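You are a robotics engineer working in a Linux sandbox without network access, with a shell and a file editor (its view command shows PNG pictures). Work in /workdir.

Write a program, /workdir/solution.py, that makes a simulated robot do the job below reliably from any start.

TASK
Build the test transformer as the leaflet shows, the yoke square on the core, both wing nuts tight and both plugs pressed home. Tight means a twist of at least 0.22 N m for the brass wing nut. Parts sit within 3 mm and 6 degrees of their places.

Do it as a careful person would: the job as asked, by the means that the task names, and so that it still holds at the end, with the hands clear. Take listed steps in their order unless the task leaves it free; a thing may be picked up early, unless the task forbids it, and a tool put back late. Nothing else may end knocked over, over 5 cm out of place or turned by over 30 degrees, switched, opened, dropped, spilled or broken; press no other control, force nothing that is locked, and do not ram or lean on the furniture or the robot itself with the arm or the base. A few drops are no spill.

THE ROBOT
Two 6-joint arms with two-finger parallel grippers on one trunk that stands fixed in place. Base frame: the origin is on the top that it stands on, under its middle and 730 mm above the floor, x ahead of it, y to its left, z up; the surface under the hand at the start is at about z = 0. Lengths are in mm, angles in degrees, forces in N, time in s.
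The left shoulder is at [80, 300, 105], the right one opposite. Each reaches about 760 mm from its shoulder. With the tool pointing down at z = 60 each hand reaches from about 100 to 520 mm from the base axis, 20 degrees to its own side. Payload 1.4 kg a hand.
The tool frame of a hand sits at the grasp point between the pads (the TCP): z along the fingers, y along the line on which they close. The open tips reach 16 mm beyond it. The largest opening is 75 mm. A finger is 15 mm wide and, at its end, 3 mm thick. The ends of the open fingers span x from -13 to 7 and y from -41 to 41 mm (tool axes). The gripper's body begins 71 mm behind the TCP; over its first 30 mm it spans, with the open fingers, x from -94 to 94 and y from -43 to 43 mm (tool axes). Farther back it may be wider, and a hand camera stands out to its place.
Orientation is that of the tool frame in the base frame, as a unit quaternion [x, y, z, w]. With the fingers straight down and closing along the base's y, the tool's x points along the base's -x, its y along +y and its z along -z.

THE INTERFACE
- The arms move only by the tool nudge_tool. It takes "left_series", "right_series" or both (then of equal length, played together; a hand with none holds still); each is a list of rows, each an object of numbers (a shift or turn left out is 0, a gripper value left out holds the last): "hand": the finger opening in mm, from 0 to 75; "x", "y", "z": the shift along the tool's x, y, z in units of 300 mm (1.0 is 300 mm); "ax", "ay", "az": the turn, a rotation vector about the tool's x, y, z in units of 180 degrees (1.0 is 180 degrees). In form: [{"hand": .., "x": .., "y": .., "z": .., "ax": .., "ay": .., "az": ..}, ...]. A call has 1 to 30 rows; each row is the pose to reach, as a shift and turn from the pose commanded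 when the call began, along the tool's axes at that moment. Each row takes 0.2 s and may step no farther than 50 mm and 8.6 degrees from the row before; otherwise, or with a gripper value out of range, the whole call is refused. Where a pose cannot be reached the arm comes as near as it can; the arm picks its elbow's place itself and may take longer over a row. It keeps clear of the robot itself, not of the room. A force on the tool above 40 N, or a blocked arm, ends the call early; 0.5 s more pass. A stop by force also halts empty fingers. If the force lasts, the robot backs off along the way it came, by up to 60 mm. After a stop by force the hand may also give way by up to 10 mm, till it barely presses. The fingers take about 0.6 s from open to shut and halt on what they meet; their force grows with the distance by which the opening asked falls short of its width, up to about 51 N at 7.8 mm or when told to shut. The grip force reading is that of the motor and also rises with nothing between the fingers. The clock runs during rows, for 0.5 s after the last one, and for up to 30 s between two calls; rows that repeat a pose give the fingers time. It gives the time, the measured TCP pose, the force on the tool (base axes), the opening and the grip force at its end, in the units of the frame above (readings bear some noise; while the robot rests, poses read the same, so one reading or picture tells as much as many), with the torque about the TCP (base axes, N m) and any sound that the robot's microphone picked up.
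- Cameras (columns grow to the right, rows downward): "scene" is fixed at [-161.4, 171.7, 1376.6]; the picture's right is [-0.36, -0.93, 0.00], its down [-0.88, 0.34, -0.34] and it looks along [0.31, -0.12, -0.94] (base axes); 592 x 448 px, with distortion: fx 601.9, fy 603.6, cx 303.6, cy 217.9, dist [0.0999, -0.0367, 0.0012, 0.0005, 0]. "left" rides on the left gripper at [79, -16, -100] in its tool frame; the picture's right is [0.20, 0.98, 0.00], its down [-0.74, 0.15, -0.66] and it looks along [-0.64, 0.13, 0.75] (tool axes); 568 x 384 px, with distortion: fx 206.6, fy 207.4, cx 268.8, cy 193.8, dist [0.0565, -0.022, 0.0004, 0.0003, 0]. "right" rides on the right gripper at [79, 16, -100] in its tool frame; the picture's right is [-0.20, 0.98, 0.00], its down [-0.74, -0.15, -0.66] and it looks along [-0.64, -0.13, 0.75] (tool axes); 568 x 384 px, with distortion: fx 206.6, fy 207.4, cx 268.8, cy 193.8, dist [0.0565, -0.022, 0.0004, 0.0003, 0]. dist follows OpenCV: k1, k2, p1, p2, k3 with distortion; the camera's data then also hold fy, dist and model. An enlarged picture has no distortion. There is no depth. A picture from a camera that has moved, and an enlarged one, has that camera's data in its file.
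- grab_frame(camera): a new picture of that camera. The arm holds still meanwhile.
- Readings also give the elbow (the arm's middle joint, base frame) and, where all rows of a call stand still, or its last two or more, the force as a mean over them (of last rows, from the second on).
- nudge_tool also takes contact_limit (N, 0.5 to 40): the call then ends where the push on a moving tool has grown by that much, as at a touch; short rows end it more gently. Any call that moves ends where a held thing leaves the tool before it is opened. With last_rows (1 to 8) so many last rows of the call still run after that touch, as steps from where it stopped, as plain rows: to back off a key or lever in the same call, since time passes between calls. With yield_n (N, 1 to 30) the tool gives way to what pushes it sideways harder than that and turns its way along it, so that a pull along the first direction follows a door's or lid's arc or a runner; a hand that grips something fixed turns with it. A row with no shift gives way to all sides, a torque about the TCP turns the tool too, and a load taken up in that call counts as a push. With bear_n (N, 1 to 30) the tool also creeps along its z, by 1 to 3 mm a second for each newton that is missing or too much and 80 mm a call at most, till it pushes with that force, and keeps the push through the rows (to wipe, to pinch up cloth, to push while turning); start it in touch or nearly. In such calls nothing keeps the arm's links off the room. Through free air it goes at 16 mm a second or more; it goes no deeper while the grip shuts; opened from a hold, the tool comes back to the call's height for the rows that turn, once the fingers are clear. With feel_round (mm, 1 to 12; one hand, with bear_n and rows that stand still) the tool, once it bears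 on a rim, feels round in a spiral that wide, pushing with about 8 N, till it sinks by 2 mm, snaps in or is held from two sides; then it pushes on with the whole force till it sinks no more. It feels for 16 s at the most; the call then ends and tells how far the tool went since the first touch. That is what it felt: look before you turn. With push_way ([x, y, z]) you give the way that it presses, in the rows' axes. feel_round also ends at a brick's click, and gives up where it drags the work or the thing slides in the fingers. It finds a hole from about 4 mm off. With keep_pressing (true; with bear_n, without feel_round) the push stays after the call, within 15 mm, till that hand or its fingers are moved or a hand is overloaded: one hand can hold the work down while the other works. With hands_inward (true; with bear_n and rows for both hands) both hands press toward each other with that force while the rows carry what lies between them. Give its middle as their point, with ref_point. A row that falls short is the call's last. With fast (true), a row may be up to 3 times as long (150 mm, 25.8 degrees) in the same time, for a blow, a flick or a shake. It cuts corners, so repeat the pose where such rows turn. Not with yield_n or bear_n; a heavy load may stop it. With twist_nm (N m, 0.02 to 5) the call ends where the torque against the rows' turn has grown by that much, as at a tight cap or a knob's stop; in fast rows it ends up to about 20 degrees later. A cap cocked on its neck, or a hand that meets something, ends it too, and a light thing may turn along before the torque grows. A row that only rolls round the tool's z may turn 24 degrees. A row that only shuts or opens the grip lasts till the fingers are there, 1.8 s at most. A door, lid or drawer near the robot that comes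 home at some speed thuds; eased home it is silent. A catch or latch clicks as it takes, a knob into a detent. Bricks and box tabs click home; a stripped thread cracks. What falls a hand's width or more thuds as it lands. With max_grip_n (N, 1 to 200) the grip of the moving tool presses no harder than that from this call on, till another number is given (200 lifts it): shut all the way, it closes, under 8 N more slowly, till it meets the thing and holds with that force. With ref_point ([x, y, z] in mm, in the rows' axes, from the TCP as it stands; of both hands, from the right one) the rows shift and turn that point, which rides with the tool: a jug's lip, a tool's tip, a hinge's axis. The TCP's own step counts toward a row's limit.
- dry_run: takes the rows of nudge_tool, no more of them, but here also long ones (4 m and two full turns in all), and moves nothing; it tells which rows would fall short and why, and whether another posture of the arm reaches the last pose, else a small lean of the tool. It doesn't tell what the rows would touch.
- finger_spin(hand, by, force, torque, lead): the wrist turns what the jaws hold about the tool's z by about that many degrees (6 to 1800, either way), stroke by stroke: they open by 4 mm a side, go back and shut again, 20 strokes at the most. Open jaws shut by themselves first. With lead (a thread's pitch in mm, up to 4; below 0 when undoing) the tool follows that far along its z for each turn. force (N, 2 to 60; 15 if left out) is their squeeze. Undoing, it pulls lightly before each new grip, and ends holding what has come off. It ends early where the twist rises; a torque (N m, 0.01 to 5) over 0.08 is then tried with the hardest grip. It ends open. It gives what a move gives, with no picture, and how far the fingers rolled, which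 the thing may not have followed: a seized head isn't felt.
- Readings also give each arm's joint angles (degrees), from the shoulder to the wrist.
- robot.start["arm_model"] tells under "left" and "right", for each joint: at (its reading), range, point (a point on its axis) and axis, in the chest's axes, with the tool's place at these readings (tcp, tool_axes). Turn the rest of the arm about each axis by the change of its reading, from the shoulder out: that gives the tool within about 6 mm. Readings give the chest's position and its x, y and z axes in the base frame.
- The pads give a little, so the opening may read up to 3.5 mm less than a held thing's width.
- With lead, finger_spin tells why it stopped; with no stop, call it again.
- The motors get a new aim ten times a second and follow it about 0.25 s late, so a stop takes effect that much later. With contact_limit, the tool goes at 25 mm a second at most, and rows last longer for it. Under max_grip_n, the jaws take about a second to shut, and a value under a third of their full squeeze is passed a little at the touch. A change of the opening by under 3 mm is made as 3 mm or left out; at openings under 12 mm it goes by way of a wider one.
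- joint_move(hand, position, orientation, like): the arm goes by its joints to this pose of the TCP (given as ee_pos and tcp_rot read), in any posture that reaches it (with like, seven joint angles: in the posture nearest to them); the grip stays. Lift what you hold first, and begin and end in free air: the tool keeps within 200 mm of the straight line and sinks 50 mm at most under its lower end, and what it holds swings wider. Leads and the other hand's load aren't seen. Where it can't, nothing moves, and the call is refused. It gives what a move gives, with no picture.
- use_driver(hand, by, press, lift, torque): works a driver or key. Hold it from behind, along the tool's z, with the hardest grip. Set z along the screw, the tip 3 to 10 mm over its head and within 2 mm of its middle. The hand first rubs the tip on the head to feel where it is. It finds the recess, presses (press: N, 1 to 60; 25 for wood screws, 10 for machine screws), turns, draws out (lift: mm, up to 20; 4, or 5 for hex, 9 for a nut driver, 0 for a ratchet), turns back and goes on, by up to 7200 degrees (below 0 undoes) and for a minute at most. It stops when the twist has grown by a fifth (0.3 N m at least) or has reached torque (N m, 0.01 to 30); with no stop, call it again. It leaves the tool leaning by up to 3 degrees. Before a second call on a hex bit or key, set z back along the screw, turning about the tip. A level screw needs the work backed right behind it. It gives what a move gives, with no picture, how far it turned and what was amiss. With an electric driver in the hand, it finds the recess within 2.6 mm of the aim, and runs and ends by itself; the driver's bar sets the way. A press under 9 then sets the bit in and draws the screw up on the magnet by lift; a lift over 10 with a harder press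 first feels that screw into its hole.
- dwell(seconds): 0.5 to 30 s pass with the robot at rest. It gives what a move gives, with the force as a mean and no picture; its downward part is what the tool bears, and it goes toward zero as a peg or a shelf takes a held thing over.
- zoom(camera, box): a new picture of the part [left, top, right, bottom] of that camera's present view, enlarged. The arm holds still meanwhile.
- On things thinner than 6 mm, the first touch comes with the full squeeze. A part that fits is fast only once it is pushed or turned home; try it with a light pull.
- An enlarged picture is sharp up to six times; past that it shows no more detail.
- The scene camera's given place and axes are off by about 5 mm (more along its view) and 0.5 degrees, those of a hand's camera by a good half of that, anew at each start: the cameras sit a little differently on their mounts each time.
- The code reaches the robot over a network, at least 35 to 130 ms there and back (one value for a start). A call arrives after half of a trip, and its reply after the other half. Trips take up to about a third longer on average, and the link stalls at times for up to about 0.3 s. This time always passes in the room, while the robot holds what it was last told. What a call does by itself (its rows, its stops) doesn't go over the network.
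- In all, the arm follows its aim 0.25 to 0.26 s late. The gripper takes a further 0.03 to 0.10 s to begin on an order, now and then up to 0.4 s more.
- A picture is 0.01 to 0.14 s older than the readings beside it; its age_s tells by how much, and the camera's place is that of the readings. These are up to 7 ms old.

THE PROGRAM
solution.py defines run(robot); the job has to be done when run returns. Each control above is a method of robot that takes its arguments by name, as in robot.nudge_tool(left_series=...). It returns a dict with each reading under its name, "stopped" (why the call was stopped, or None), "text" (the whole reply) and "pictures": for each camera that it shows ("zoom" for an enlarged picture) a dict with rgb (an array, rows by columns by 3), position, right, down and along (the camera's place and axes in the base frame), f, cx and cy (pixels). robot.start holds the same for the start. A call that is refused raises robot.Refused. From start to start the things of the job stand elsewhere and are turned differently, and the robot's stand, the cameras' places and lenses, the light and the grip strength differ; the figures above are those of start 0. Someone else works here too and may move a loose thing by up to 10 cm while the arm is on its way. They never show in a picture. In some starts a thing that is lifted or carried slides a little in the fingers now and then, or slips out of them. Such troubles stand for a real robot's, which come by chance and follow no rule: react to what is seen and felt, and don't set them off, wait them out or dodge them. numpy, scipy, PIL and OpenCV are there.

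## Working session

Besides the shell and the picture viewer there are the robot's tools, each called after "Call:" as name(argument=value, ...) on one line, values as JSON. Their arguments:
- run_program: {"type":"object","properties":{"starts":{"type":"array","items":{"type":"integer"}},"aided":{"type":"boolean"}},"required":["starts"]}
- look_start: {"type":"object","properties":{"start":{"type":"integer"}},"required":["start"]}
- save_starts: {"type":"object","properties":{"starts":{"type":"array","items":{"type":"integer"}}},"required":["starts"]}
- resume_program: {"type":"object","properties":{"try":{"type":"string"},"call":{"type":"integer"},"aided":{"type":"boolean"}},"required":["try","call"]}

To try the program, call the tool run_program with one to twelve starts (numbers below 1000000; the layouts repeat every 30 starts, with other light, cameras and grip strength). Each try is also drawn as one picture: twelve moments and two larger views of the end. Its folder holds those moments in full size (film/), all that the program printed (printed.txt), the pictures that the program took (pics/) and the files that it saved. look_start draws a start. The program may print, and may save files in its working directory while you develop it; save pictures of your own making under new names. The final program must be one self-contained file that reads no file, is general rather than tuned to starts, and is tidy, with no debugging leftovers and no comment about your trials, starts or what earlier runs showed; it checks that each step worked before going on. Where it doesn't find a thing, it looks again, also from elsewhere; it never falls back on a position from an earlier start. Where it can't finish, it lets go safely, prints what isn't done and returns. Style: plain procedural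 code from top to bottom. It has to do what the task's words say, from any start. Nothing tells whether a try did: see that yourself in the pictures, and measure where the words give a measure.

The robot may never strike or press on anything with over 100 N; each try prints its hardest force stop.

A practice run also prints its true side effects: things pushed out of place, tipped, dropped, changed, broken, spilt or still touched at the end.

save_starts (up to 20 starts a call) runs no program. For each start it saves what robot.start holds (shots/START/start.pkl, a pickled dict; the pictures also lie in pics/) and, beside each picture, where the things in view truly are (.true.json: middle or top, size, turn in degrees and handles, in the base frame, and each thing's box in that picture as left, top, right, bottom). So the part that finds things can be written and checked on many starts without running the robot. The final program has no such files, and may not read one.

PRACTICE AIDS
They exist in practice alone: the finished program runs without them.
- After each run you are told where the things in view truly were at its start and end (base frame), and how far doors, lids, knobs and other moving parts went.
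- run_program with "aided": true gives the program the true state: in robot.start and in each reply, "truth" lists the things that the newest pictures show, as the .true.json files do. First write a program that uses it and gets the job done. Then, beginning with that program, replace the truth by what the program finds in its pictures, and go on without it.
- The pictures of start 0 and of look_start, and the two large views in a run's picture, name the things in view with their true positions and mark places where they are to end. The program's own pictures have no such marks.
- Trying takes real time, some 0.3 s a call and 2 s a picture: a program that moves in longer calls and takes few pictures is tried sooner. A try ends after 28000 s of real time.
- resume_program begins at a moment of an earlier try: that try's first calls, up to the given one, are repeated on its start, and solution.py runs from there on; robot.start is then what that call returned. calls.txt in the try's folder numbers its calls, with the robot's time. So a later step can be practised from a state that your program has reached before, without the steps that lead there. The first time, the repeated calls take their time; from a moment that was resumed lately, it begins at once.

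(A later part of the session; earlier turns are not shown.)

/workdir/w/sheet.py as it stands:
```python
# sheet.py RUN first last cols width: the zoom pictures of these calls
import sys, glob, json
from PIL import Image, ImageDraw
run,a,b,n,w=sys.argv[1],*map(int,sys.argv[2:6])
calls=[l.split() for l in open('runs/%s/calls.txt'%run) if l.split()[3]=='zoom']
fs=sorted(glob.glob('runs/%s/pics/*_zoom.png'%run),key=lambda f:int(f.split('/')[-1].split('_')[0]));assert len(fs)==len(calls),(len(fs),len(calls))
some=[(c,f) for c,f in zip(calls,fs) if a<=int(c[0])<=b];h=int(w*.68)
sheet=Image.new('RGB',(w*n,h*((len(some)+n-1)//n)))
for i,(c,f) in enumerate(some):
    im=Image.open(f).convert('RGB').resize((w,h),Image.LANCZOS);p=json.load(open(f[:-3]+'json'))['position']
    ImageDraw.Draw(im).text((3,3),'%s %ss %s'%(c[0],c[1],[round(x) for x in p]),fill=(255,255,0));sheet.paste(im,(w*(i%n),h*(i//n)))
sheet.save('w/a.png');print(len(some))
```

Call:
run_program(starts=[263,264,265,266,267,268,269,270,271,272,273,274])

```text
start 263: the program ran to its end; ended at 891 s after 475 calls; force stops 0; side effects: none; picture: runs/029_start263/film.png
truly, at the start (base frame, mm): fibre spacer middle [294.0, 135.0, 14.0], turned -169.0 degrees; red coil middle [383.0, 107.0, 35.0], turned -91.0 degrees; fibre spacer middle [270.0, -275.0, 14.0], turned -90.0 degrees; blue coil middle [357.0, -292.0, 35.0], turned -110.0 degrees; insulating plate middle [280.0, 235.0, 25.0], turned -90.0 degrees; iron yoke middle [380.0, 235.0, 23.0], turned -86.0 degrees; clamp bar middle [455.0, 170.0, 26.0], turned -90.0 degrees; brass wing nut middle [429.0, -269.0, 18.0], turned 115.0 degrees; brass wing nut middle [401.0, -396.0, 18.0], turned 107.0 degrees; bridging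 plug middle [326.0, -428.0, 17.0], turned -60.0 degrees; lamp plug middle [485.0, -368.0, 17.0], turned -147.0 degrees; black measuring lead middle [461.0, 372.0, 2.0]; red measuring lead middle [461.0, 425.0, 2.0]; transformer stand middle [345.0, -100.0, 89.0], turned -90.0 degrees; transformer kit board middle [365.0, -100.0, 13.0], turned -90.0 degrees; black test plug middle [592.0, 358.0, 7.0], turned -90.0 degrees
truly, at the end (base frame, mm): fibre spacer middle [345.0, -58.0, 58.0], turned 180.0 degrees; red coil middle [337.0, -58.0, 87.0], turned -90.0 degrees; fibre spacer middle [345.0, -142.0, 58.0], turned 90.0 degrees; blue coil middle [337.0, -142.0, 87.0], turned -90.0 degrees; insulating plate middle [345.0, -100.0, 115.0], turned -90.0 degrees; iron yoke middle [344.0, -100.0, 133.0], turned -90.0 degrees; clamp bar middle [344.0, -101.0, 150.0], turned -90.0 degrees; brass wing nut middle [345.0, -10.0, 164.0], turned 99.0 degrees; brass wing nut middle [345.0, -190.0, 164.0], turned 69.0 degrees; bridging plug middle [309.0, -57.0, 118.0], turned 90.0 degrees; lamp plug middle [309.0, -143.0, 121.0], turned 90.0 degrees; red measuring lead middle [461.0, 425.0, 2.0]; black measuring lead middle [461.0, 372.0, 2.0]; yellow measuring lead middle [462.0, -572.0, 2.0]; blue measuring lead middle [461.0, -625.0, 2.0]; transformer stand middle [345.0, -100.0, 89.0], turned -90.0 degrees
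The blue coil has to be taken anew.
The left nut has to be taken anew.
The transformer is built.

start 264: the program ran to its end; ended at 988 s after 497 calls; force stops 0; side effects: none; picture: runs/029_start264/film.png
truly, at the start (base frame, mm): fibre spacer middle [270.0, 275.0, 14.0], turned -90.0 degrees; red coil middle [357.0, 264.0, 35.0], turned 152.0 degrees; fibre spacer middle [279.0, -168.0, 14.0], turned 91.0 degrees; blue coil middle [401.0, -111.0, 35.0], turned 135.0 degrees; insulating plate middle [280.0, 435.0, 25.0], turned -90.0 degrees; iron yoke middle [376.0, 369.0, 23.0], turned 160.0 degrees; clamp bar middle [455.0, 370.0, 26.0], turned -90.0 degrees; brass wing nut middle [407.0, -216.0, 18.0], turned -74.0 degrees; brass wing nut middle [261.0, -22.0, 18.0], turned 79.0 degrees; bridging plug middle [370.0, -190.0, 32.0], turned -90.0 degrees; lamp plug middle [485.0, -70.0, 17.0], turned 95.0 degrees; yellow measuring lead middle [462.0, -372.0, 2.0]; blue measuring lead middle [461.0, -425.0, 2.0]; transformer stand middle [345.0, 100.0, 89.0], turned -90.0 degrees; transformer kit board middle [365.0, 100.0, 13.0], turned -90.0 degrees; yellow test plug middle [592.0, -358.0, 7.0], turned -90.0 degrees
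truly, at the end (base frame, mm): fibre spacer middle [345.0, 142.0, 58.0], turned 180.0 degrees; red coil middle [337.0, 142.0, 87.0], turned -90.0 degrees; fibre spacer middle [345.0, 58.0, 58.0], turned 180.0 degrees; blue coil middle [337.0, 58.0, 87.0], turned -90.0 degrees; insulating plate middle [345.0, 100.0, 115.0], turned 90.0 degrees; iron yoke middle [344.0, 100.0, 133.0], turned 90.0 degrees; clamp bar middle [344.0, 101.0, 150.0], turned 90.0 degrees; brass wing nut middle [345.0, 10.0, 164.0], turned 131.0 degrees; brass wing nut middle [345.0, 190.0, 164.0], turned 68.0 degrees; bridging plug middle [309.0, 142.0, 118.0], turned -90.0 degrees; lamp plug middle [309.0, 58.0, 121.0], turned 90.0 degrees; blue measuring lead middle [461.0, -425.0, 2.0]; yellow measuring lead middle [462.0, -372.0, 2.0]; black measuring lead middle [461.0, 572.0, 2.0]; red measuring lead middle [461.0, 625.0, 2.0]; blue test plug middle [592.0, -439.0, 7.0], turned -90.0 degrees
The left nut has to be taken anew.
The transformer is built.

start 265: the program ran to its end; ended at 863 s after 464 calls; force stops 0; side effects: none; picture: runs/029_start265/film.png
truly, at the start (base frame, mm): fibre spacer middle [261.0, 146.0, 14.0], turned 127.0 degrees; red coil middle [358.0, 142.0, 35.0], turned -65.0 degrees; fibre spacer middle [270.0, -225.0, 14.0], turned -90.0 degrees; blue coil middle [357.0, -242.0, 35.0], turned -110.0 degrees; insulating plate middle [280.0, 285.0, 25.0], turned -90.0 degrees; iron yoke middle [380.0, 285.0, 23.0], turned -86.0 degrees; clamp bar middle [455.0, 220.0, 26.0], turned -90.0 degrees; brass wing nut middle [294.0, -326.0, 18.0], turned -98.0 degrees; brass wing nut middle [428.0, -369.0, 18.0], turned 175.0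 degrees; bridging plug middle [422.0, -287.0, 17.0], turned -91.0 degrees; lamp plug middle [500.0, -181.0, 17.0], turned -137.0 degrees; black measuring lead middle [461.0, 422.0, 2.0]; red measuring lead middle [461.0, 475.0, 2.0]; black test plug middle [592.0, 408.0, 7.0], turned -90.0 degrees; yellow measuring lead middle [462.0, -522.0, 2.0]; transformer stand middle [345.0, -50.0, 89.0], turned -90.0 degrees
truly, at the end (base frame, mm): fibre spacer middle [345.0, -8.0, 58.0], turned 90.0 degrees; red coil middle [337.0, -8.0, 87.0], turned -90.0 degrees; fibre spacer middle [345.0, -93.0, 58.0], turned 0.0 degrees; blue coil middle [337.0, -92.0, 87.0], turned -90.0 degrees; insulating plate middle [345.0, -50.0, 115.0], turned -90.0 degrees; iron yoke middle [345.0, -51.0, 133.0], turned 90.0 degrees; clamp bar middle [345.0, -49.0, 150.0], turned -90.0 degrees; brass wing nut middle [345.0, 40.0, 164.0], turned 126.0 degrees; brass wing nut middle [345.0, -140.0, 164.0], turned 99.0 degrees; bridging plug middle [309.0, -7.0, 117.0], turned 90.0 degrees; lamp plug middle [309.0, -92.0, 122.0], turned 90.0 degrees; black measuring lead middle [461.0, 422.0, 2.0]; red measuring lead middle [461.0, 475.0, 2.0]; yellow measuring lead middle [462.0, -522.0, 2.0]; blue measuring lead middle [461.0, -575.0, 2.0]; black test plug middle [592.0, 436.0, 7.0], turned -90.0 degrees
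The right nut has to be taken anew.
The transformer is built.

start 266: the program ran to its end; ended at 1071 s after 514 calls; force stops 0; side effects: none; picture: runs/029_start266/film.png
truly, at the start (base frame, mm): fibre spacer middle [213.0, 175.0, 14.0], turned 71.0 degrees; red coil middle [308.0, 142.0, 35.0], turned -65.0 degrees; fibre spacer middle [220.0, -225.0, 14.0], turned -90.0 degrees; blue coil middle [298.0, -222.0, 35.0], turned 17.0 degrees; insulating plate middle [230.0, 285.0, 25.0], turned -90.0 degrees; iron yoke middle [306.0, 277.0, 23.0], turned -94.0 degrees; clamp bar middle [405.0, 220.0, 26.0], turned -90.0 degrees; brass wing nut middle [369.0, -372.0, 18.0], turned -119.0 degrees; brass wing nut middle [378.0, -241.0, 18.0], turned -92.0 degrees; bridging plug middle [208.0, -323.0, 17.0], turned -65.0 degrees; lamp plug middle [388.0, -420.0, 17.0], turned -114.0 degrees; black measuring lead middle [411.0, 422.0, 2.0]; red measuring lead middle [411.0, 475.0, 2.0]; transformer leaflet middle [595.0, 178.0, 133.0], turned -90.0 degrees; washing basket middle [593.0, -190.0, 60.0], turned -90.0 degrees; blue antistatic t-shirt middle [585.0, -167.0, 49.0], its own corners (two of the hem, then the upper outer ends) [[493.0, -176.0, 10.0], [595.0, -148.0, 7.0], [504.0, -296.0, 17.0], [517.0, -108.0, 6.0]], the middle of its top edge [693.0, -199.0, 10.0], 12% lying open
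truly, at the end (base frame, mm): fibre spacer middle [295.0, -8.0, 58.0], turned 0.0 degrees; red coil middle [288.0, -8.0, 87.0], turned -90.0 degrees; fibre spacer middle [295.0, -92.0, 58.0], turned 0.0 degrees; blue coil middle [288.0, -92.0, 87.0], turned -90.0 degrees; insulating plate middle [296.0, -50.0, 115.0], turned -90.0 degrees; iron yoke middle [295.0, -50.0, 133.0], turned 90.0 degrees; clamp bar middle [294.0, -51.0, 150.0], turned -90.0 degrees; brass wing nut middle [295.0, -140.0, 164.0], turned 99.0 degrees; bridging plug middle [260.0, -7.0, 117.0], turned 90.0 degrees; lamp plug middle [260.0, -92.0, 121.0], turned 90.0 degrees; black measuring lead middle [411.0, 422.0, 2.0]; red measuring lead middle [411.0, 475.0, 2.0]; yellow measuring lead middle [412.0, -522.0, 2.0]; blue measuring lead middle [411.0, -575.0, 2.0]; black test plug middle [542.0, 436.0, 7.0], turned -90.0 degrees; red test plug middle [542.0, 461.0, 7.0], turned -90.0 degrees
The blue coil has to be taken anew.
The blue coil has to be taken anew.
The bridging plug has to be taken anew.
The bridging plug has to be taken anew.
The transformer is built.

start 267: the program ran to its end; ended at 1113 s after 536 calls; force stops 0; side effects: none; picture: runs/029_start267/film.png
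truly, at the start (base frame, mm): fibre spacer middle [220.0, 175.0, 14.0], turned -90.0 degrees; red coil middle [324.0, 197.0, 35.0], turned 25.0 degrees; fibre spacer middle [208.0, -222.0, 14.0], turned 42.0 degrees; blue coil middle [378.0, -188.0, 35.0], turned 175.0 degrees; insulating plate middle [230.0, 335.0, 25.0], turned -90.0 degrees; iron yoke middle [309.0, 335.0, 23.0], turned 103.0 degrees; clamp bar middle [405.0, 270.0, 26.0], turned -90.0 degrees; brass wing nut middle [360.0, -268.0, 18.0], turned 85.0 degrees; brass wing nut middle [370.0, -318.0, 18.0], turned -105.0 degrees; bridging plug middle [279.0, -300.0, 17.0], turned 53.0 degrees; lamp plug middle [452.0, -161.0, 17.0], turned -94.0 degrees; transformer leaflet middle [595.0, 228.0, 133.0], turned -90.0 degrees; black measuring lead middle [411.0, 472.0, 2.0]; yellow measuring lead middle [412.0, -472.0, 2.0]; black test plug middle [542.0, 458.0, 7.0], turned -90.0 degrees; yellow test plug middle [542.0, -458.0, 7.0], turned -90.0 degrees
truly, at the end (base frame, mm): fibre spacer middle [295.0, 42.0, 58.0], turned 180.0 degrees; red coil middle [287.0, 42.0, 87.0], turned -90.0 degrees; fibre spacer middle [295.0, -42.0, 58.0], turned -179.0 degrees; blue coil middle [287.0, -42.0, 87.0], turned -90.0 degrees; insulating plate middle [295.0, 0.0, 115.0], turned -90.0 degrees; iron yoke middle [294.0, 0.0, 133.0], turned -89.0 degrees; clamp bar middle [295.0, 0.0, 150.0], turned -90.0 degrees; brass wing nut middle [295.0, 90.0, 164.0], turned 124.0 degrees; brass wing nut middle [295.0, -90.0, 164.0], turned 96.0 degrees; bridging plug middle [259.0, 42.0, 118.0], turned 90.0 degrees; lamp plug middle [259.0, -42.0, 122.0], turned 90.0 degrees; black measuring lead middle [411.0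, 472.0, 2.0]; yellow measuring lead middle [412.0, -472.0, 2.0]; red measuring lead middle [411.0, 525.0, 2.0]; blue measuring lead middle [411.0, -525.0, 2.0]; black test plug middle [542.0, 458.0, 7.0], turned -90.0 degrees
The left nut has to be placed anew.
The left nut has to be placed anew.
The transformer is built.

start 268: the program ran to its end; ended at 1014 s after 530 calls; force stops 0; side effects: none; picture: runs/029_start268/film.png
truly, at the start (base frame, mm): fibre spacer middle [207.0, 132.0, 14.0], turned 153.0 degrees; red coil middle [317.0, 61.0, 35.0], turned 176.0 degrees; fibre spacer middle [220.0, -275.0, 14.0], turned -90.0 degrees; blue coil middle [307.0, -292.0, 35.0], turned -110.0 degrees; insulating plate middle [230.0, 235.0, 25.0], turned -90.0 degrees; iron yoke middle [330.0, 235.0, 23.0], turned -86.0 degrees; clamp bar middle [405.0, 170.0, 26.0], turned -90.0 degrees; brass wing nut middle [277.0, -392.0, 18.0], turned -38.0 degrees; brass wing nut middle [210.0, -396.0, 18.0], turned -147.0 degrees; bridging plug middle [381.0, -297.0, 17.0], turned -104.0 degrees; lamp plug middle [427.0, -449.0, 17.0], turned 74.0 degrees; black measuring lead middle [411.0, 372.0, 2.0]; red measuring lead middle [411.0, 425.0, 2.0]; black test plug middle [542.0, 358.0, 7.0], turned -90.0 degrees; black test plug middle [542.0, 386.0, 7.0], turned -90.0 degrees; red test plug middle [542.0, 411.0, 7.0], turned -90.0 degrees
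truly, at the end (base frame, mm): fibre spacer middle [296.0, -58.0, 58.0], turned -90.0 degrees; red coil middle [288.0, -58.0, 87.0], turned -90.0 degrees; fibre spacer middle [296.0, -142.0, 58.0], turned 90.0 degrees; blue coil middle [288.0, -142.0, 87.0], turned -90.0 degrees; insulating plate middle [295.0, -100.0, 115.0], turned -90.0 degrees; iron yoke middle [295.0, -99.0, 133.0], turned -90.0 degrees; clamp bar middle [296.0, -99.0, 150.0], turned -90.0 degrees; brass wing nut middle [295.0, -190.0, 164.0], turned 98.0 degrees; bridging plug middle [260.0, -57.0, 118.0], turned 90.0 degrees; lamp plug middle [260.0, -142.0, 122.0], turned 90.0 degrees; red measuring lead middle [411.0, 425.0, 2.0]; black measuring lead middle [411.0, 372.0, 2.0]; yellow measuring lead middle [412.0, -572.0, 2.0]; blue measuring lead middle [411.0, -625.0, 2.0]; red test plug middle [542.0, 439.0, 7.0], turned -90.0 degrees; red test plug middle [542.0, 411.0, 7.0], turned -90.0 degrees
The left nut has to be taken anew.
The right nut has to be taken anew.
The transformer is built.

start 269: the program ran to its end; ended at 1017 s after 554 calls; force stops 0; side effects: none; picture: runs/029_start269/film.png
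truly, at the start (base frame, mm): fibre spacer middle [261.0, 208.0, 14.0], turned 175.0 degrees; red coil middle [358.0, 192.0, 35.0], turned -65.0 degrees; fibre spacer middle [301.0, -195.0, 14.0], turned -125.0 degrees; blue coil middle [412.0, -196.0, 35.0], turned -18.0 degrees; insulating plate middle [280.0, 335.0, 25.0], turned -90.0 degrees; iron yoke middle [350.0, 303.0, 23.0], turned -81.0 degrees; clamp bar middle [455.0, 270.0, 26.0], turned -90.0 degrees; brass wing nut middle [406.0, -343.0, 18.0], turned 148.0 degrees; brass wing nut middle [290.0, -274.0, 18.0], turned -57.0 degrees; bridging plug middle [408.0, -304.0, 17.0], turned -166.0 degrees; lamp plug middle [444.0, -400.0, 17.0], turned 179.0 degrees; black measuring lead middle [461.0, 472.0, 2.0]; yellow measuring lead middle [462.0, -472.0, 2.0]; transformer leaflet middle [645.0, 228.0, 133.0], turned -90.0 degrees; red measuring lead middle [461.0, 525.0, 2.0]; blue measuring lead middle [461.0, -525.0, 2.0]
truly, at the end (base frame, mm): fibre spacer middle [345.0, 42.0, 58.0], turned 89.0 degrees; red coil middle [337.0, 42.0, 87.0], turned -90.0 degrees; fibre spacer middle [345.0, -42.0, 58.0], turned 0.0 degrees; blue coil middle [337.0, -42.0, 87.0], turned -90.0 degrees; insulating plate middle [345.0, 0.0, 115.0], turned -90.0 degrees; iron yoke middle [344.0, 1.0, 133.0], turned -90.0 degrees; clamp bar middle [344.0, -1.0, 150.0], turned -90.0 degrees; brass wing nut middle [345.0, -90.0, 164.0], turned 98.0 degrees; brass wing nut middle [345.0, 90.0, 164.0], turned 124.0 degrees; bridging plug middle [309.0, 42.0, 117.0], turned 90.0 degrees; lamp plug middle [309.0, -42.0, 121.0], turned 90.0 degrees; yellow measuring lead middle [462.0, -472.0, 2.0]; black measuring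 lead middle [461.0, 472.0, 2.0]; blue measuring lead middle [461.0, -525.0, 2.0]; red measuring lead middle [461.0, 525.0, 2.0]; yellow test plug middle [592.0, -458.0, 7.0], turned -90.0 degrees
The left nut has to be taken anew.
The right nut has to be taken anew.
The right nut has to be taken anew.
The right nut has to be taken anew.
The transformer is built.

start 270: the program ran to its end; ended at 891 s after 463 calls; force stops 0; side effects: none; picture: runs/029_start270/film.png
truly, at the start (base frame, mm): fibre spacer middle [270.0, 175.0, 14.0], turned -90.0 degrees; red coil middle [358.0, 192.0, 35.0], turned -65.0 degrees; fibre spacer middle [319.0, -221.0, 14.0], turned 92.0 degrees; blue coil middle [422.0, -224.0, 35.0], turned 139.0 degrees; insulating plate middle [280.0, 335.0, 25.0], turned -90.0 degrees; iron yoke middle [380.0, 335.0, 23.0], turned -86.0 degrees; clamp bar middle [455.0, 270.0, 26.0], turned -90.0 degrees; brass wing nut middle [327.0, -280.0, 18.0], turned 179.0 degrees; brass wing nut middle [270.0, -340.0, 20.0], turned -60.0 degrees; bridging plug middle [415.0, -301.0, 17.0], turned -35.0 degrees; lamp plug middle [492.0, -114.0, 17.0], turned 30.0 degrees; black measuring lead middle [461.0, 472.0, 2.0]; yellow measuring lead middle [462.0, -472.0, 2.0]; transformer leaflet middle [645.0, 228.0, 133.0], turned -90.0 degrees; red measuring lead middle [461.0, 525.0, 2.0]; blue measuring lead middle [461.0, -525.0, 2.0]
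truly, at the end (base frame, mm): fibre spacer middle [345.0, 42.0, 58.0], turned -180.0 degrees; red coil middle [337.0, 42.0, 87.0], turned -90.0 degrees; fibre spacer middle [345.0, -42.0, 58.0], turned -179.0 degrees; blue coil middle [337.0, -42.0, 87.0], turned -90.0 degrees; insulating plate middle [345.0, 0.0, 115.0], turned -90.0 degrees; iron yoke middle [344.0, 0.0, 133.0], turned 90.0 degrees; clamp bar middle [345.0, 0.0, 150.0], turned -90.0 degrees; brass wing nut middle [345.0, 90.0, 164.0], turned 125.0 degrees; brass wing nut middle [345.0, -90.0, 164.0], turned -79.0 degrees; bridging plug middle [309.0, 42.0, 117.0], turned 90.0 degrees; lamp plug middle [309.0, -43.0, 121.0], turned 90.0 degrees; black measuring lead middle [461.0, 472.0, 2.0]; yellow measuring lead middle [462.0, -472.0, 2.0]; red measuring lead middle [461.0, 525.0, 2.0]; blue measuring lead middle [461.0, -525.0, 2.0]; yellow test plug middle [592.0, -458.0, 7.0], turned -90.0 degrees
The left nut has to be taken anew.
The transformer is built.

start 271: the program ran to its end; ended at 1162 s after 533 calls; force stops 0; side effects: none; picture: runs/029_start271/film.png
truly, at the start (base frame, mm): fibre spacer middle [259.0, 191.0, 14.0], turned -54.0 degrees; red coil middle [381.0, 199.0, 35.0], turned -147.0 degrees; fibre spacer middle [270.0, -175.0, 14.0], turned -90.0 degrees; blue coil middle [371.0, -230.0, 35.0], turned 93.0 degrees; insulating plate middle [280.0, 335.0, 25.0], turned -90.0 degrees; iron yoke middle [380.0, 335.0, 23.0], turned -86.0 degrees; clamp bar middle [455.0, 270.0, 26.0], turned -90.0 degrees; brass wing nut middle [279.0, -284.0, 18.0], turned 114.0 degrees; brass wing nut middle [299.0, -340.0, 18.0], turned -102.0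 degrees; bridging plug middle [411.0, -315.0, 17.0], turned -169.0 degrees; lamp plug middle [386.0, -443.0, 16.0], turned -72.0 degrees; black measuring lead middle [461.0, 472.0, 2.0]; yellow measuring lead middle [462.0, -472.0, 2.0]; transformer leaflet middle [645.0, 228.0, 133.0], turned -90.0 degrees; red measuring lead middle [461.0, 525.0, 2.0]; blue measuring lead middle [461.0, -525.0, 2.0]
truly, at the end (base frame, mm): fibre spacer middle [345.0, 42.0, 58.0], turned -180.0 degrees; red coil middle [337.0, 42.0, 87.0], turned -90.0 degrees; fibre spacer middle [345.0, -42.0, 58.0], turned -90.0 degrees; blue coil middle [337.0, -42.0, 87.0], turned -90.0 degrees; insulating plate middle [345.0, 0.0, 115.0], turned -90.0 degrees; iron yoke middle [344.0, 0.0, 133.0], turned 90.0 degrees; clamp bar middle [345.0, 0.0, 150.0], turned -90.0 degrees; brass wing nut middle [345.0, 90.0, 164.0], turned 126.0 degrees; brass wing nut middle [345.0, -90.0, 164.0], turned 99.0 degrees; bridging plug middle [309.0, 41.0, 117.0], turned 90.0 degrees; lamp plug middle [309.0, -42.0, 122.0], turned 90.0 degrees; yellow measuring lead middle [462.0, -472.0, 2.0]; black measuring lead middle [461.0, 472.0, 2.0]; blue measuring lead middle [461.0, -525.0, 2.0]; red measuring lead middle [461.0, 525.0, 2.0]; yellow test plug middle [592.0, -458.0, 7.0], turned -90.0 degrees
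The red coil has to be placed anew.
The red coil has slipped out of the hand.
The red coil has to be taken anew.
The red coil has slipped out of the hand.
The blue coil has to be placed anew.
The blue coil has slipped out of the hand.
The blue coil has to be taken anew.
The blue coil has slipped out of the hand.
The lamp plug has to be taken anew.
The transformer is built.

start 272: the program ran to its end; ended at 875 s after 448 calls; force stops 0; side effects: none; picture: runs/029_start272/film.png
truly, at the start (base frame, mm): fibre spacer middle [259.0, 255.0, 14.0], turned 76.0 degrees; red coil middle [358.0, 242.0, 35.0], turned -65.0 degrees; fibre spacer middle [264.0, -165.0, 14.0], turned 126.0 degrees; blue coil middle [357.0, -142.0, 35.0], turned -110.0 degrees; insulating plate middle [280.0, 385.0, 25.0], turned -90.0 degrees; iron yoke middle [380.0, 385.0, 23.0], turned -86.0 degrees; clamp bar middle [455.0, 320.0, 26.0], turned -90.0 degrees; brass wing nut middle [332.0, -220.0, 18.0], turned -143.0 degrees; brass wing nut middle [335.0, -291.0, 18.0], turned -99.0 degrees; bridging plug middle [430.0, -271.0, 17.0], turned 12.0 degrees; lamp plug middle [423.0, -374.0, 17.0], turned -119.0 degrees; yellow measuring lead middle [462.0, -422.0, 2.0]; blue measuring lead middle [461.0, -475.0, 2.0]; transformer leaflet middle [645.0, 278.0, 133.0], turned -90.0 degrees; yellow test plug middle [592.0, -408.0, 7.0], turned -90.0 degrees; black measuring lead middle [461.0, 522.0, 2.0]
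truly, at the end (base frame, mm): fibre spacer middle [345.0, 92.0, 58.0], turned -90.0 degrees; red coil middle [337.0, 92.0, 87.0], turned -90.0 degrees; fibre spacer middle [345.0, 8.0, 58.0], turned -91.0 degrees; blue coil middle [337.0, 8.0, 87.0], turned -90.0 degrees; insulating plate middle [345.0, 50.0, 115.0], turned 90.0 degrees; iron yoke middle [345.0, 50.0, 133.0], turned 90.0 degrees; clamp bar middle [345.0, 49.0, 150.0], turned 90.0 degrees; brass wing nut middle [345.0, 140.0, 164.0], turned -140.0 degrees; brass wing nut middle [345.0, -40.0, 164.0], turned 101.0 degrees; bridging plug middle [309.0, 93.0, 117.0], turned 90.0 degrees; lamp plug middle [309.0, 8.0, 121.0], turned 90.0 degrees; yellow measuring lead middle [462.0, -422.0, 2.0]; blue measuring lead middle [461.0, -475.0, 2.0]; black measuring lead middle [461.0, 522.0, 2.0]; red measuring lead middle [461.0, 575.0, 2.0]; yellow test plug middle [592.0, -436.0, 7.0], turned -90.0 degrees
The blue coil has to be taken anew.
The left nut has to be taken anew.
The right nut has to be taken anew.
The transformer is built.

start 273: the program ran to its end; ended at 950 s after 478 calls; force stops 0; side effects: none; picture: runs/029_start273/film.png
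truly, at the start (base frame, mm): fibre spacer middle [210.0, 119.0, 14.0], turned 158.0 degrees; red coil middle [327.0, 168.0, 35.0], turned -136.0 degrees; fibre spacer middle [220.0, -225.0, 14.0], turned -90.0 degrees; blue coil middle [360.0, -239.0, 35.0], turned -4.0 degrees; insulating plate middle [230.0, 285.0, 25.0], turned -90.0 degrees; iron yoke middle [330.0, 285.0, 23.0], turned -86.0 degrees; clamp bar middle [405.0, 220.0, 26.0], turned -90.0 degrees; brass wing nut middle [255.0, -338.0, 18.0], turned 85.0 degrees; brass wing nut middle [220.0, -390.0, 20.0], turned -60.0 degrees; lamp plug middle [329.0, -496.0, 15.0], turned -104.0 degrees; black measuring lead middle [411.0, 422.0, 2.0]; red measuring lead middle [411.0, 475.0, 2.0]; transformer leaflet middle [595.0, 178.0, 133.0], turned -90.0 degrees; washing basket middle [593.0, -190.0, 60.0], turned -90.0 degrees; blue antistatic t-shirt middle [585.0, -167.0, 49.0], its own corners (two of the hem, then the upper outer ends) [[493.0, -176.0, 10.0], [595.0, -148.0, 7.0], [504.0, -296.0, 17.0], [517.0, -108.0, 6.0]], the middle of its top edge [693.0, -199.0, 10.0], 12% lying open; red test plug middle [542.0, 461.0, 7.0], turned -90.0 degrees
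truly, at the end (base frame, mm): fibre spacer middle [295.0, -8.0, 58.0], turned 90.0 degrees; red coil middle [287.0, -8.0, 87.0], turned -90.0 degrees; fibre spacer middle [295.0, -92.0, 58.0], turned 0.0 degrees; blue coil middle [287.0, -92.0, 87.0], turned -90.0 degrees; insulating plate middle [295.0, -50.0, 115.0], turned -90.0 degrees; iron yoke middle [295.0, -51.0, 133.0], turned 90.0 degrees; clamp bar middle [294.0, -50.0, 150.0], turned -90.0 degrees; brass wing nut middle [295.0, 40.0, 164.0], turned 124.0 degrees; brass wing nut middle [295.0, -140.0, 164.0], turned -80.0 degrees; bridging plug middle [259.0, -7.0, 117.0], turned 90.0 degrees; lamp plug middle [259.0, -92.0, 121.0], turned 90.0 degrees; black measuring lead middle [411.0, 422.0, 2.0]; red measuring lead middle [411.0, 475.0, 2.0]; yellow measuring lead middle [412.0, -522.0, 2.0]; blue measuring lead middle [411.0, -575.0, 2.0]; yellow test plug middle [542.0, -508.0, 7.0], turned -90.0 degrees
The red coil has to be taken anew.
The red coil has slipped out of the hand.
The lamp plug has to be taken anew.
The transformer is built.

start 274: the program ran to its end; ended at 1047 s after 517 calls; force stops 0; side effects: none; picture: runs/029_start274/film.png
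truly, at the start (base frame, mm): fibre spacer middle [266.0, 191.0, 14.0], turned 8.0 degrees; red coil middle [378.0, 217.0, 35.0], turned -141.0 degrees; fibre spacer middle [291.0, -291.0, 14.0], turned -7.0 degrees; blue coil middle [287.0, -179.0, 35.0], turned 114.0 degrees; insulating plate middle [280.0, 335.0, 25.0], turned -90.0 degrees; iron yoke middle [380.0, 335.0, 23.0], turned -86.0 degrees; clamp bar middle [455.0, 270.0, 26.0], turned -90.0 degrees; brass wing nut middle [428.0, -201.0, 18.0], turned 83.0 degrees; brass wing nut middle [429.0, -302.0, 18.0], turned -90.0 degrees; bridging plug middle [369.0, -231.0, 17.0], turned 93.0 degrees; lamp plug middle [448.0, -95.0, 17.0], turned 62.0 degrees; black measuring lead middle [461.0, 472.0, 2.0]; yellow measuring lead middle [462.0, -472.0, 2.0]; transformer leaflet middle [645.0, 228.0, 133.0], turned -90.0 degrees; red measuring lead middle [461.0, 525.0, 2.0]; blue measuring lead middle [461.0, -525.0, 2.0]
truly, at the end (base frame, mm): fibre spacer middle [345.0, 42.0, 58.0], turned -90.0 degrees; red coil middle [337.0, 42.0, 87.0], turned -90.0 degrees; fibre spacer middle [345.0, -42.0, 58.0], turned 0.0 degrees; blue coil middle [337.0, -42.0, 87.0], turned -90.0 degrees; insulating plate middle [345.0, 0.0, 115.0], turned -90.0 degrees; iron yoke middle [344.0, -1.0, 133.0], turned 90.0 degrees; clamp bar middle [345.0, 0.0, 150.0], turned -90.0 degrees; brass wing nut middle [345.0, 90.0, 164.0], turned 67.0 degrees; brass wing nut middle [345.0, -90.0, 164.0], turned 98.0 degrees; bridging plug middle [309.0, 43.0, 117.0], turned 90.0 degrees; lamp plug middle [309.0, -42.0, 121.0], turned 90.0 degrees; black measuring lead middle [461.0, 472.0, 2.0]; yellow measuring lead middle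 [462.0, -472.0, 2.0]; red measuring lead middle [461.0, 525.0, 2.0]; blue measuring lead middle [461.0, -525.0, 2.0]; black test plug middle [592.0, 458.0, 7.0], turned -90.0 degrees
The transformer is built.
```

```bash
cd /workdir; cat w/ends.py; python3 w/ends.py 029_start266:295:-50 029_start268:295:-100 029_start272:345:50 029_start267:295:0
```

```text
# contact sheet: for each start, the last picture that looks at each stud
import sys, glob, json, numpy as np
from PIL import Image, ImageDraw
tiles=[]
for arg in sys.argv[1:]:
    run,x,y=arg.split(':');x,y=float(x),float(y)
    for s in (1,-1):
        best=None
        for f in sorted(glob.glob('runs/%s/pics/*_zoom.json'%run)):
            j=json.load(open(f));im=Image.open(f[:-4]+'png')
            d=np.array([x,y+90*s,162])-j['position']
            c=np.array([d@j['right'],d@j['down'],d@j['along']])
            u=c[:2]/c[2]*j['f']+(j['cx'],j['cy'])
            if 0<c[2]<230 and np.abs(u-np.array(im.size)/2).max()<70 and j['f']/c[2]>2.2: best=(f,im,u,j['f']/c[2])
        f,im,u,k=best;r=34*k
        t=im.crop((int(u[0]-r),int(u[1]-r),int(u[0]+r),int(u[1]+r))).resize((300,300),Image.LANCZOS)
        ImageDraw.Draw(t).text((4,4),'%s %s %s'%(run,'left' if s>0 else 'right',f.split('/')[-1][:3]),fill=(255,255,0));tiles.append(t)
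n=4;sheet=Image.new('RGB',(300*n,300*((len(tiles)+n-1)//n)))
for i,t in enumerate(tiles): sheet.paste(t,(300*(i%n),300*(i//n)))
sheet.save('w/a.png')
```

View /workdir/w/a.png

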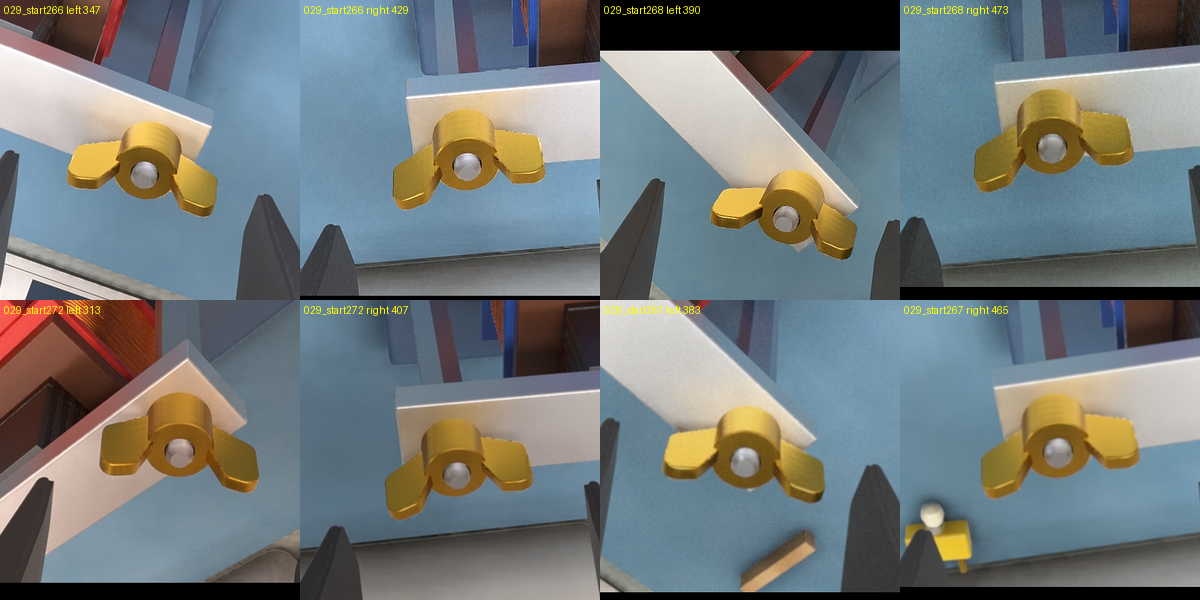

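View /workdir/runs/029_start271/film.png

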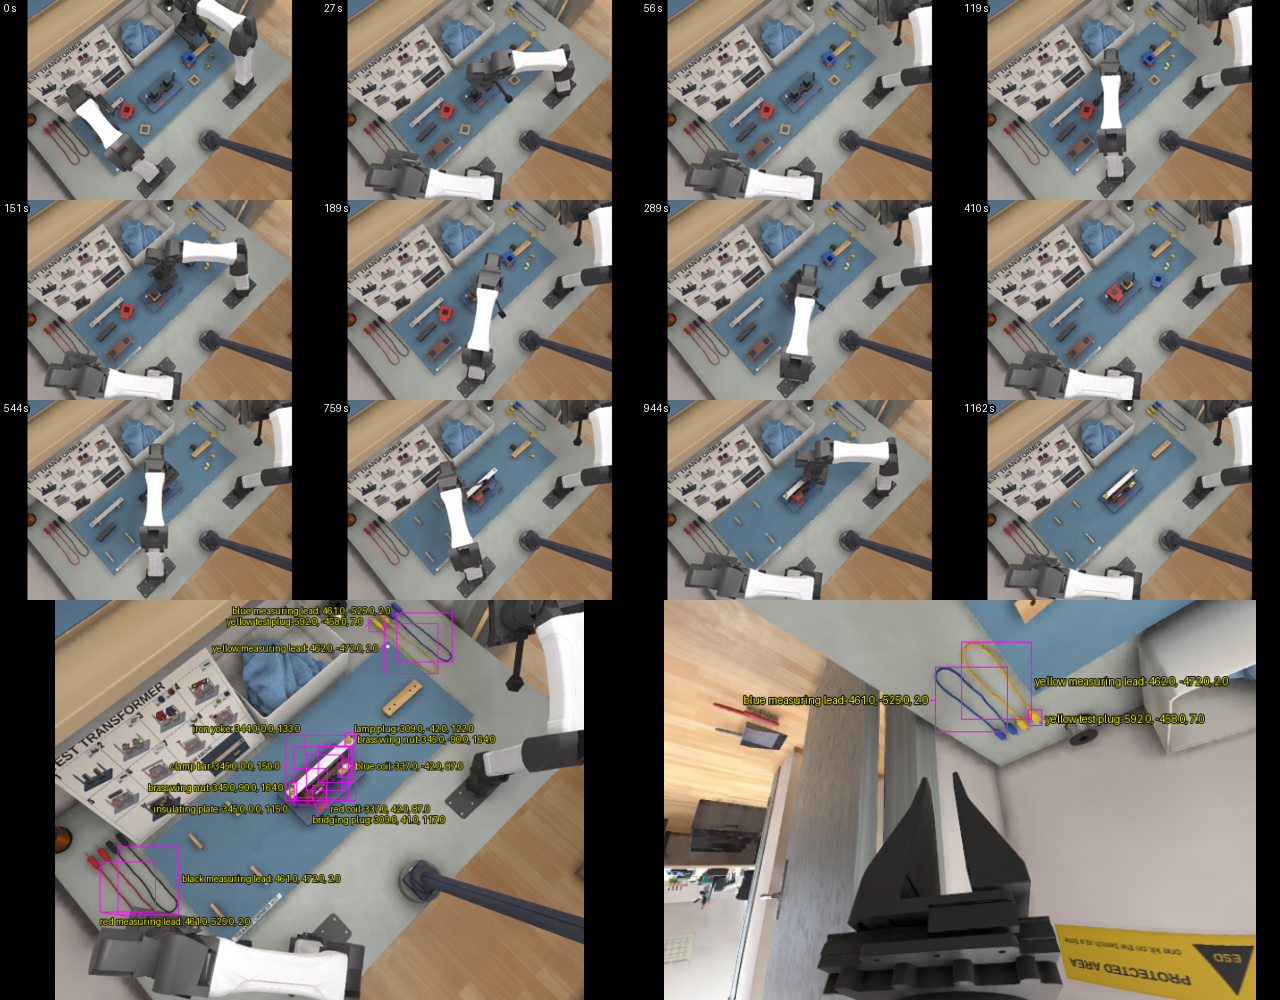

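```bash
cd /workdir; python3 w/sheet.py 029_start271 75 200 10 200; cp w/a.png w/b.png; python3 w/sheet.py 029_start267 205 350 10 200; cmp solution.py final_029.py && echo same
```

```text
41
48
same
```

View /workdir/w/b.png

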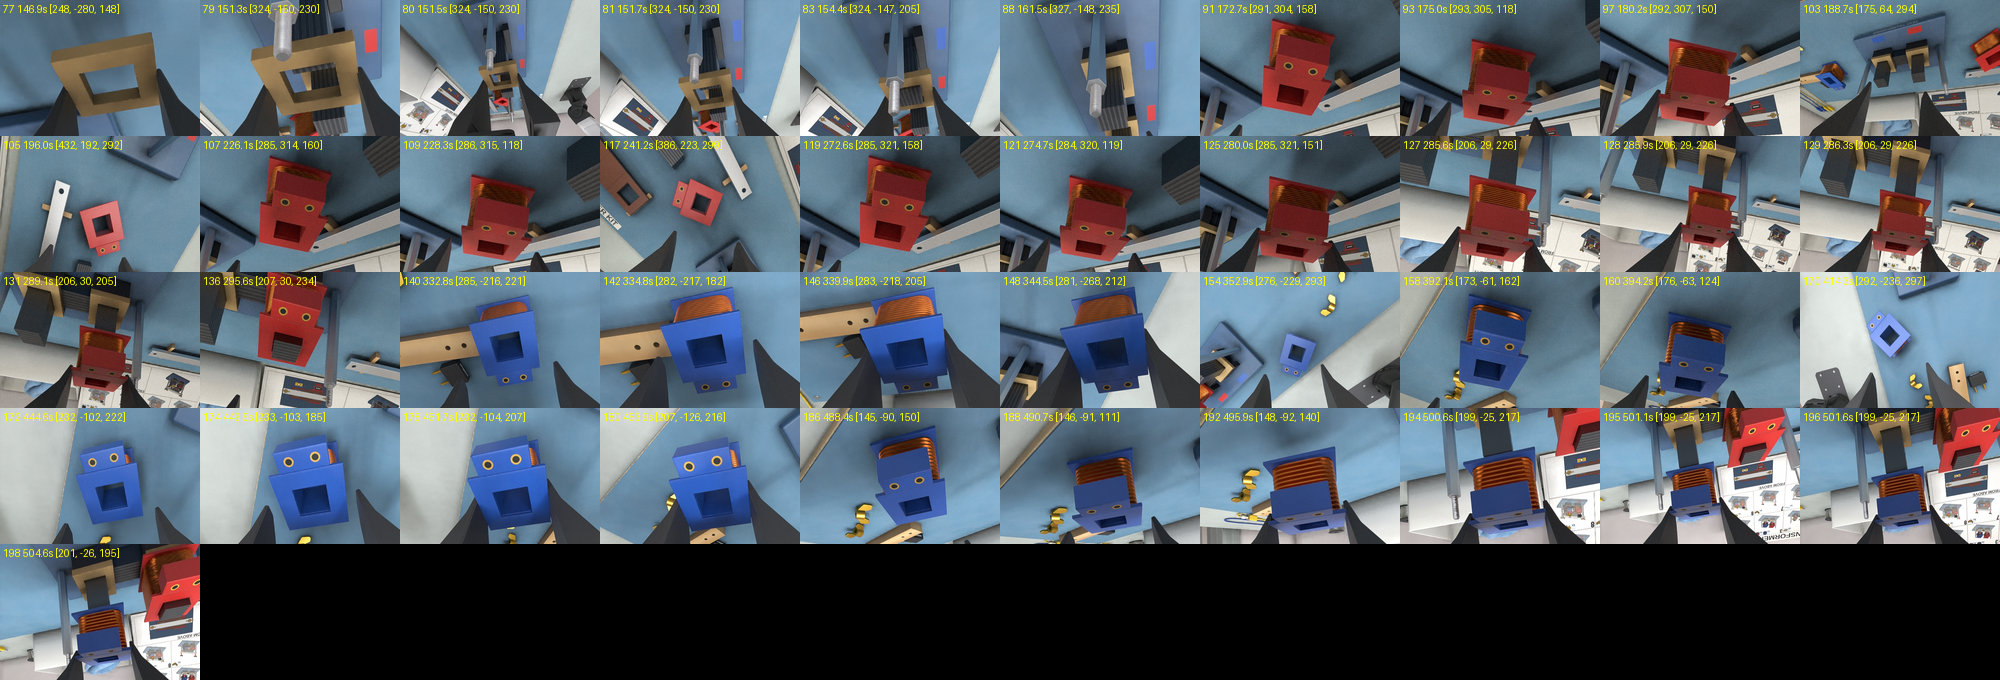

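View /workdir/w/a.png

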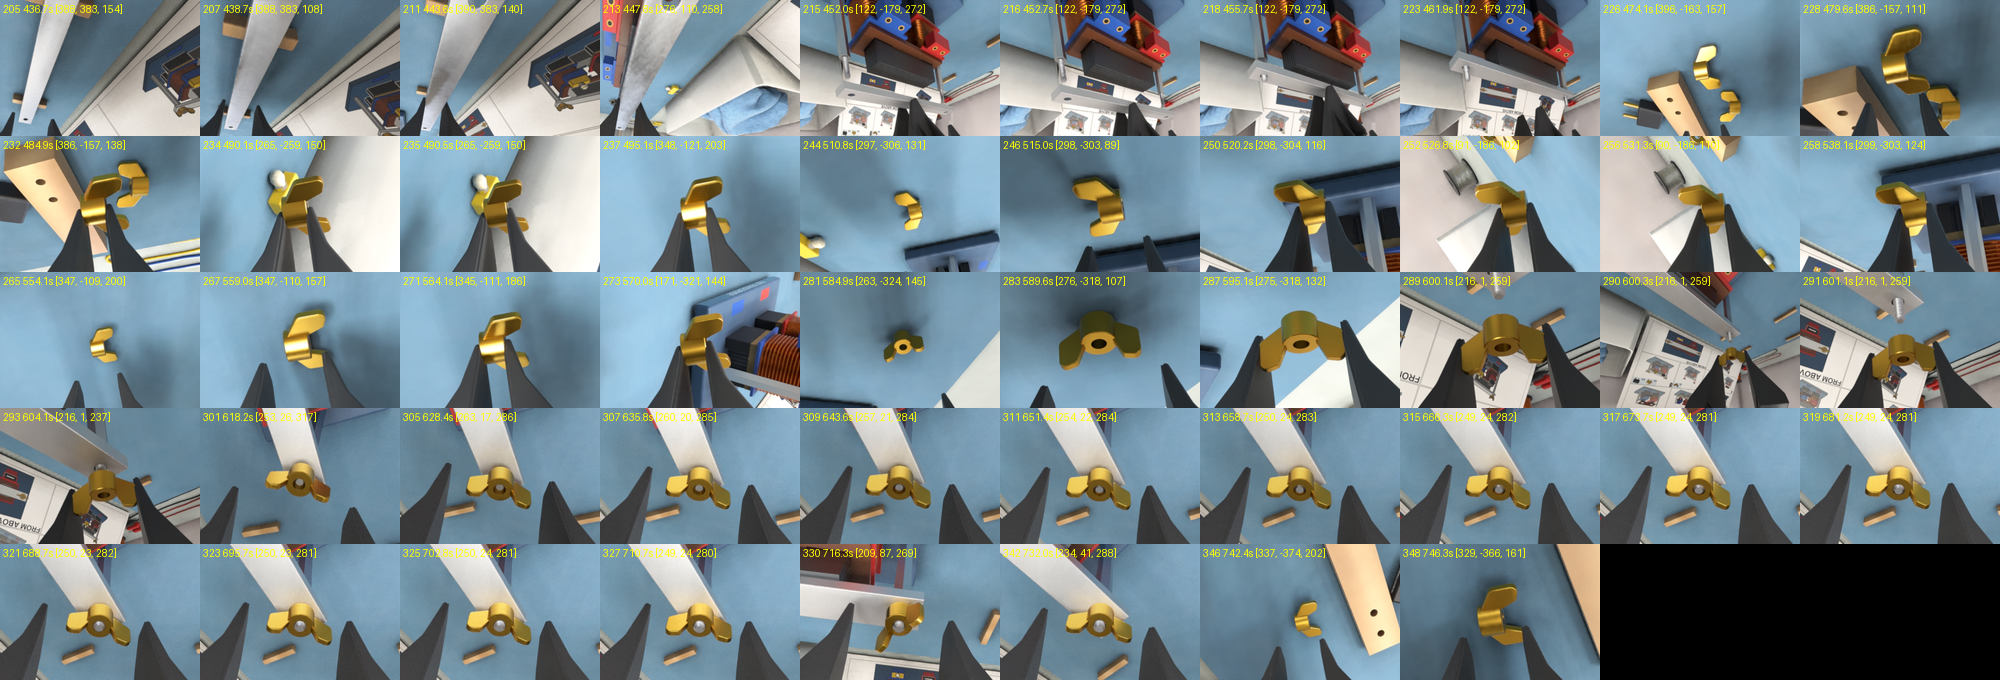

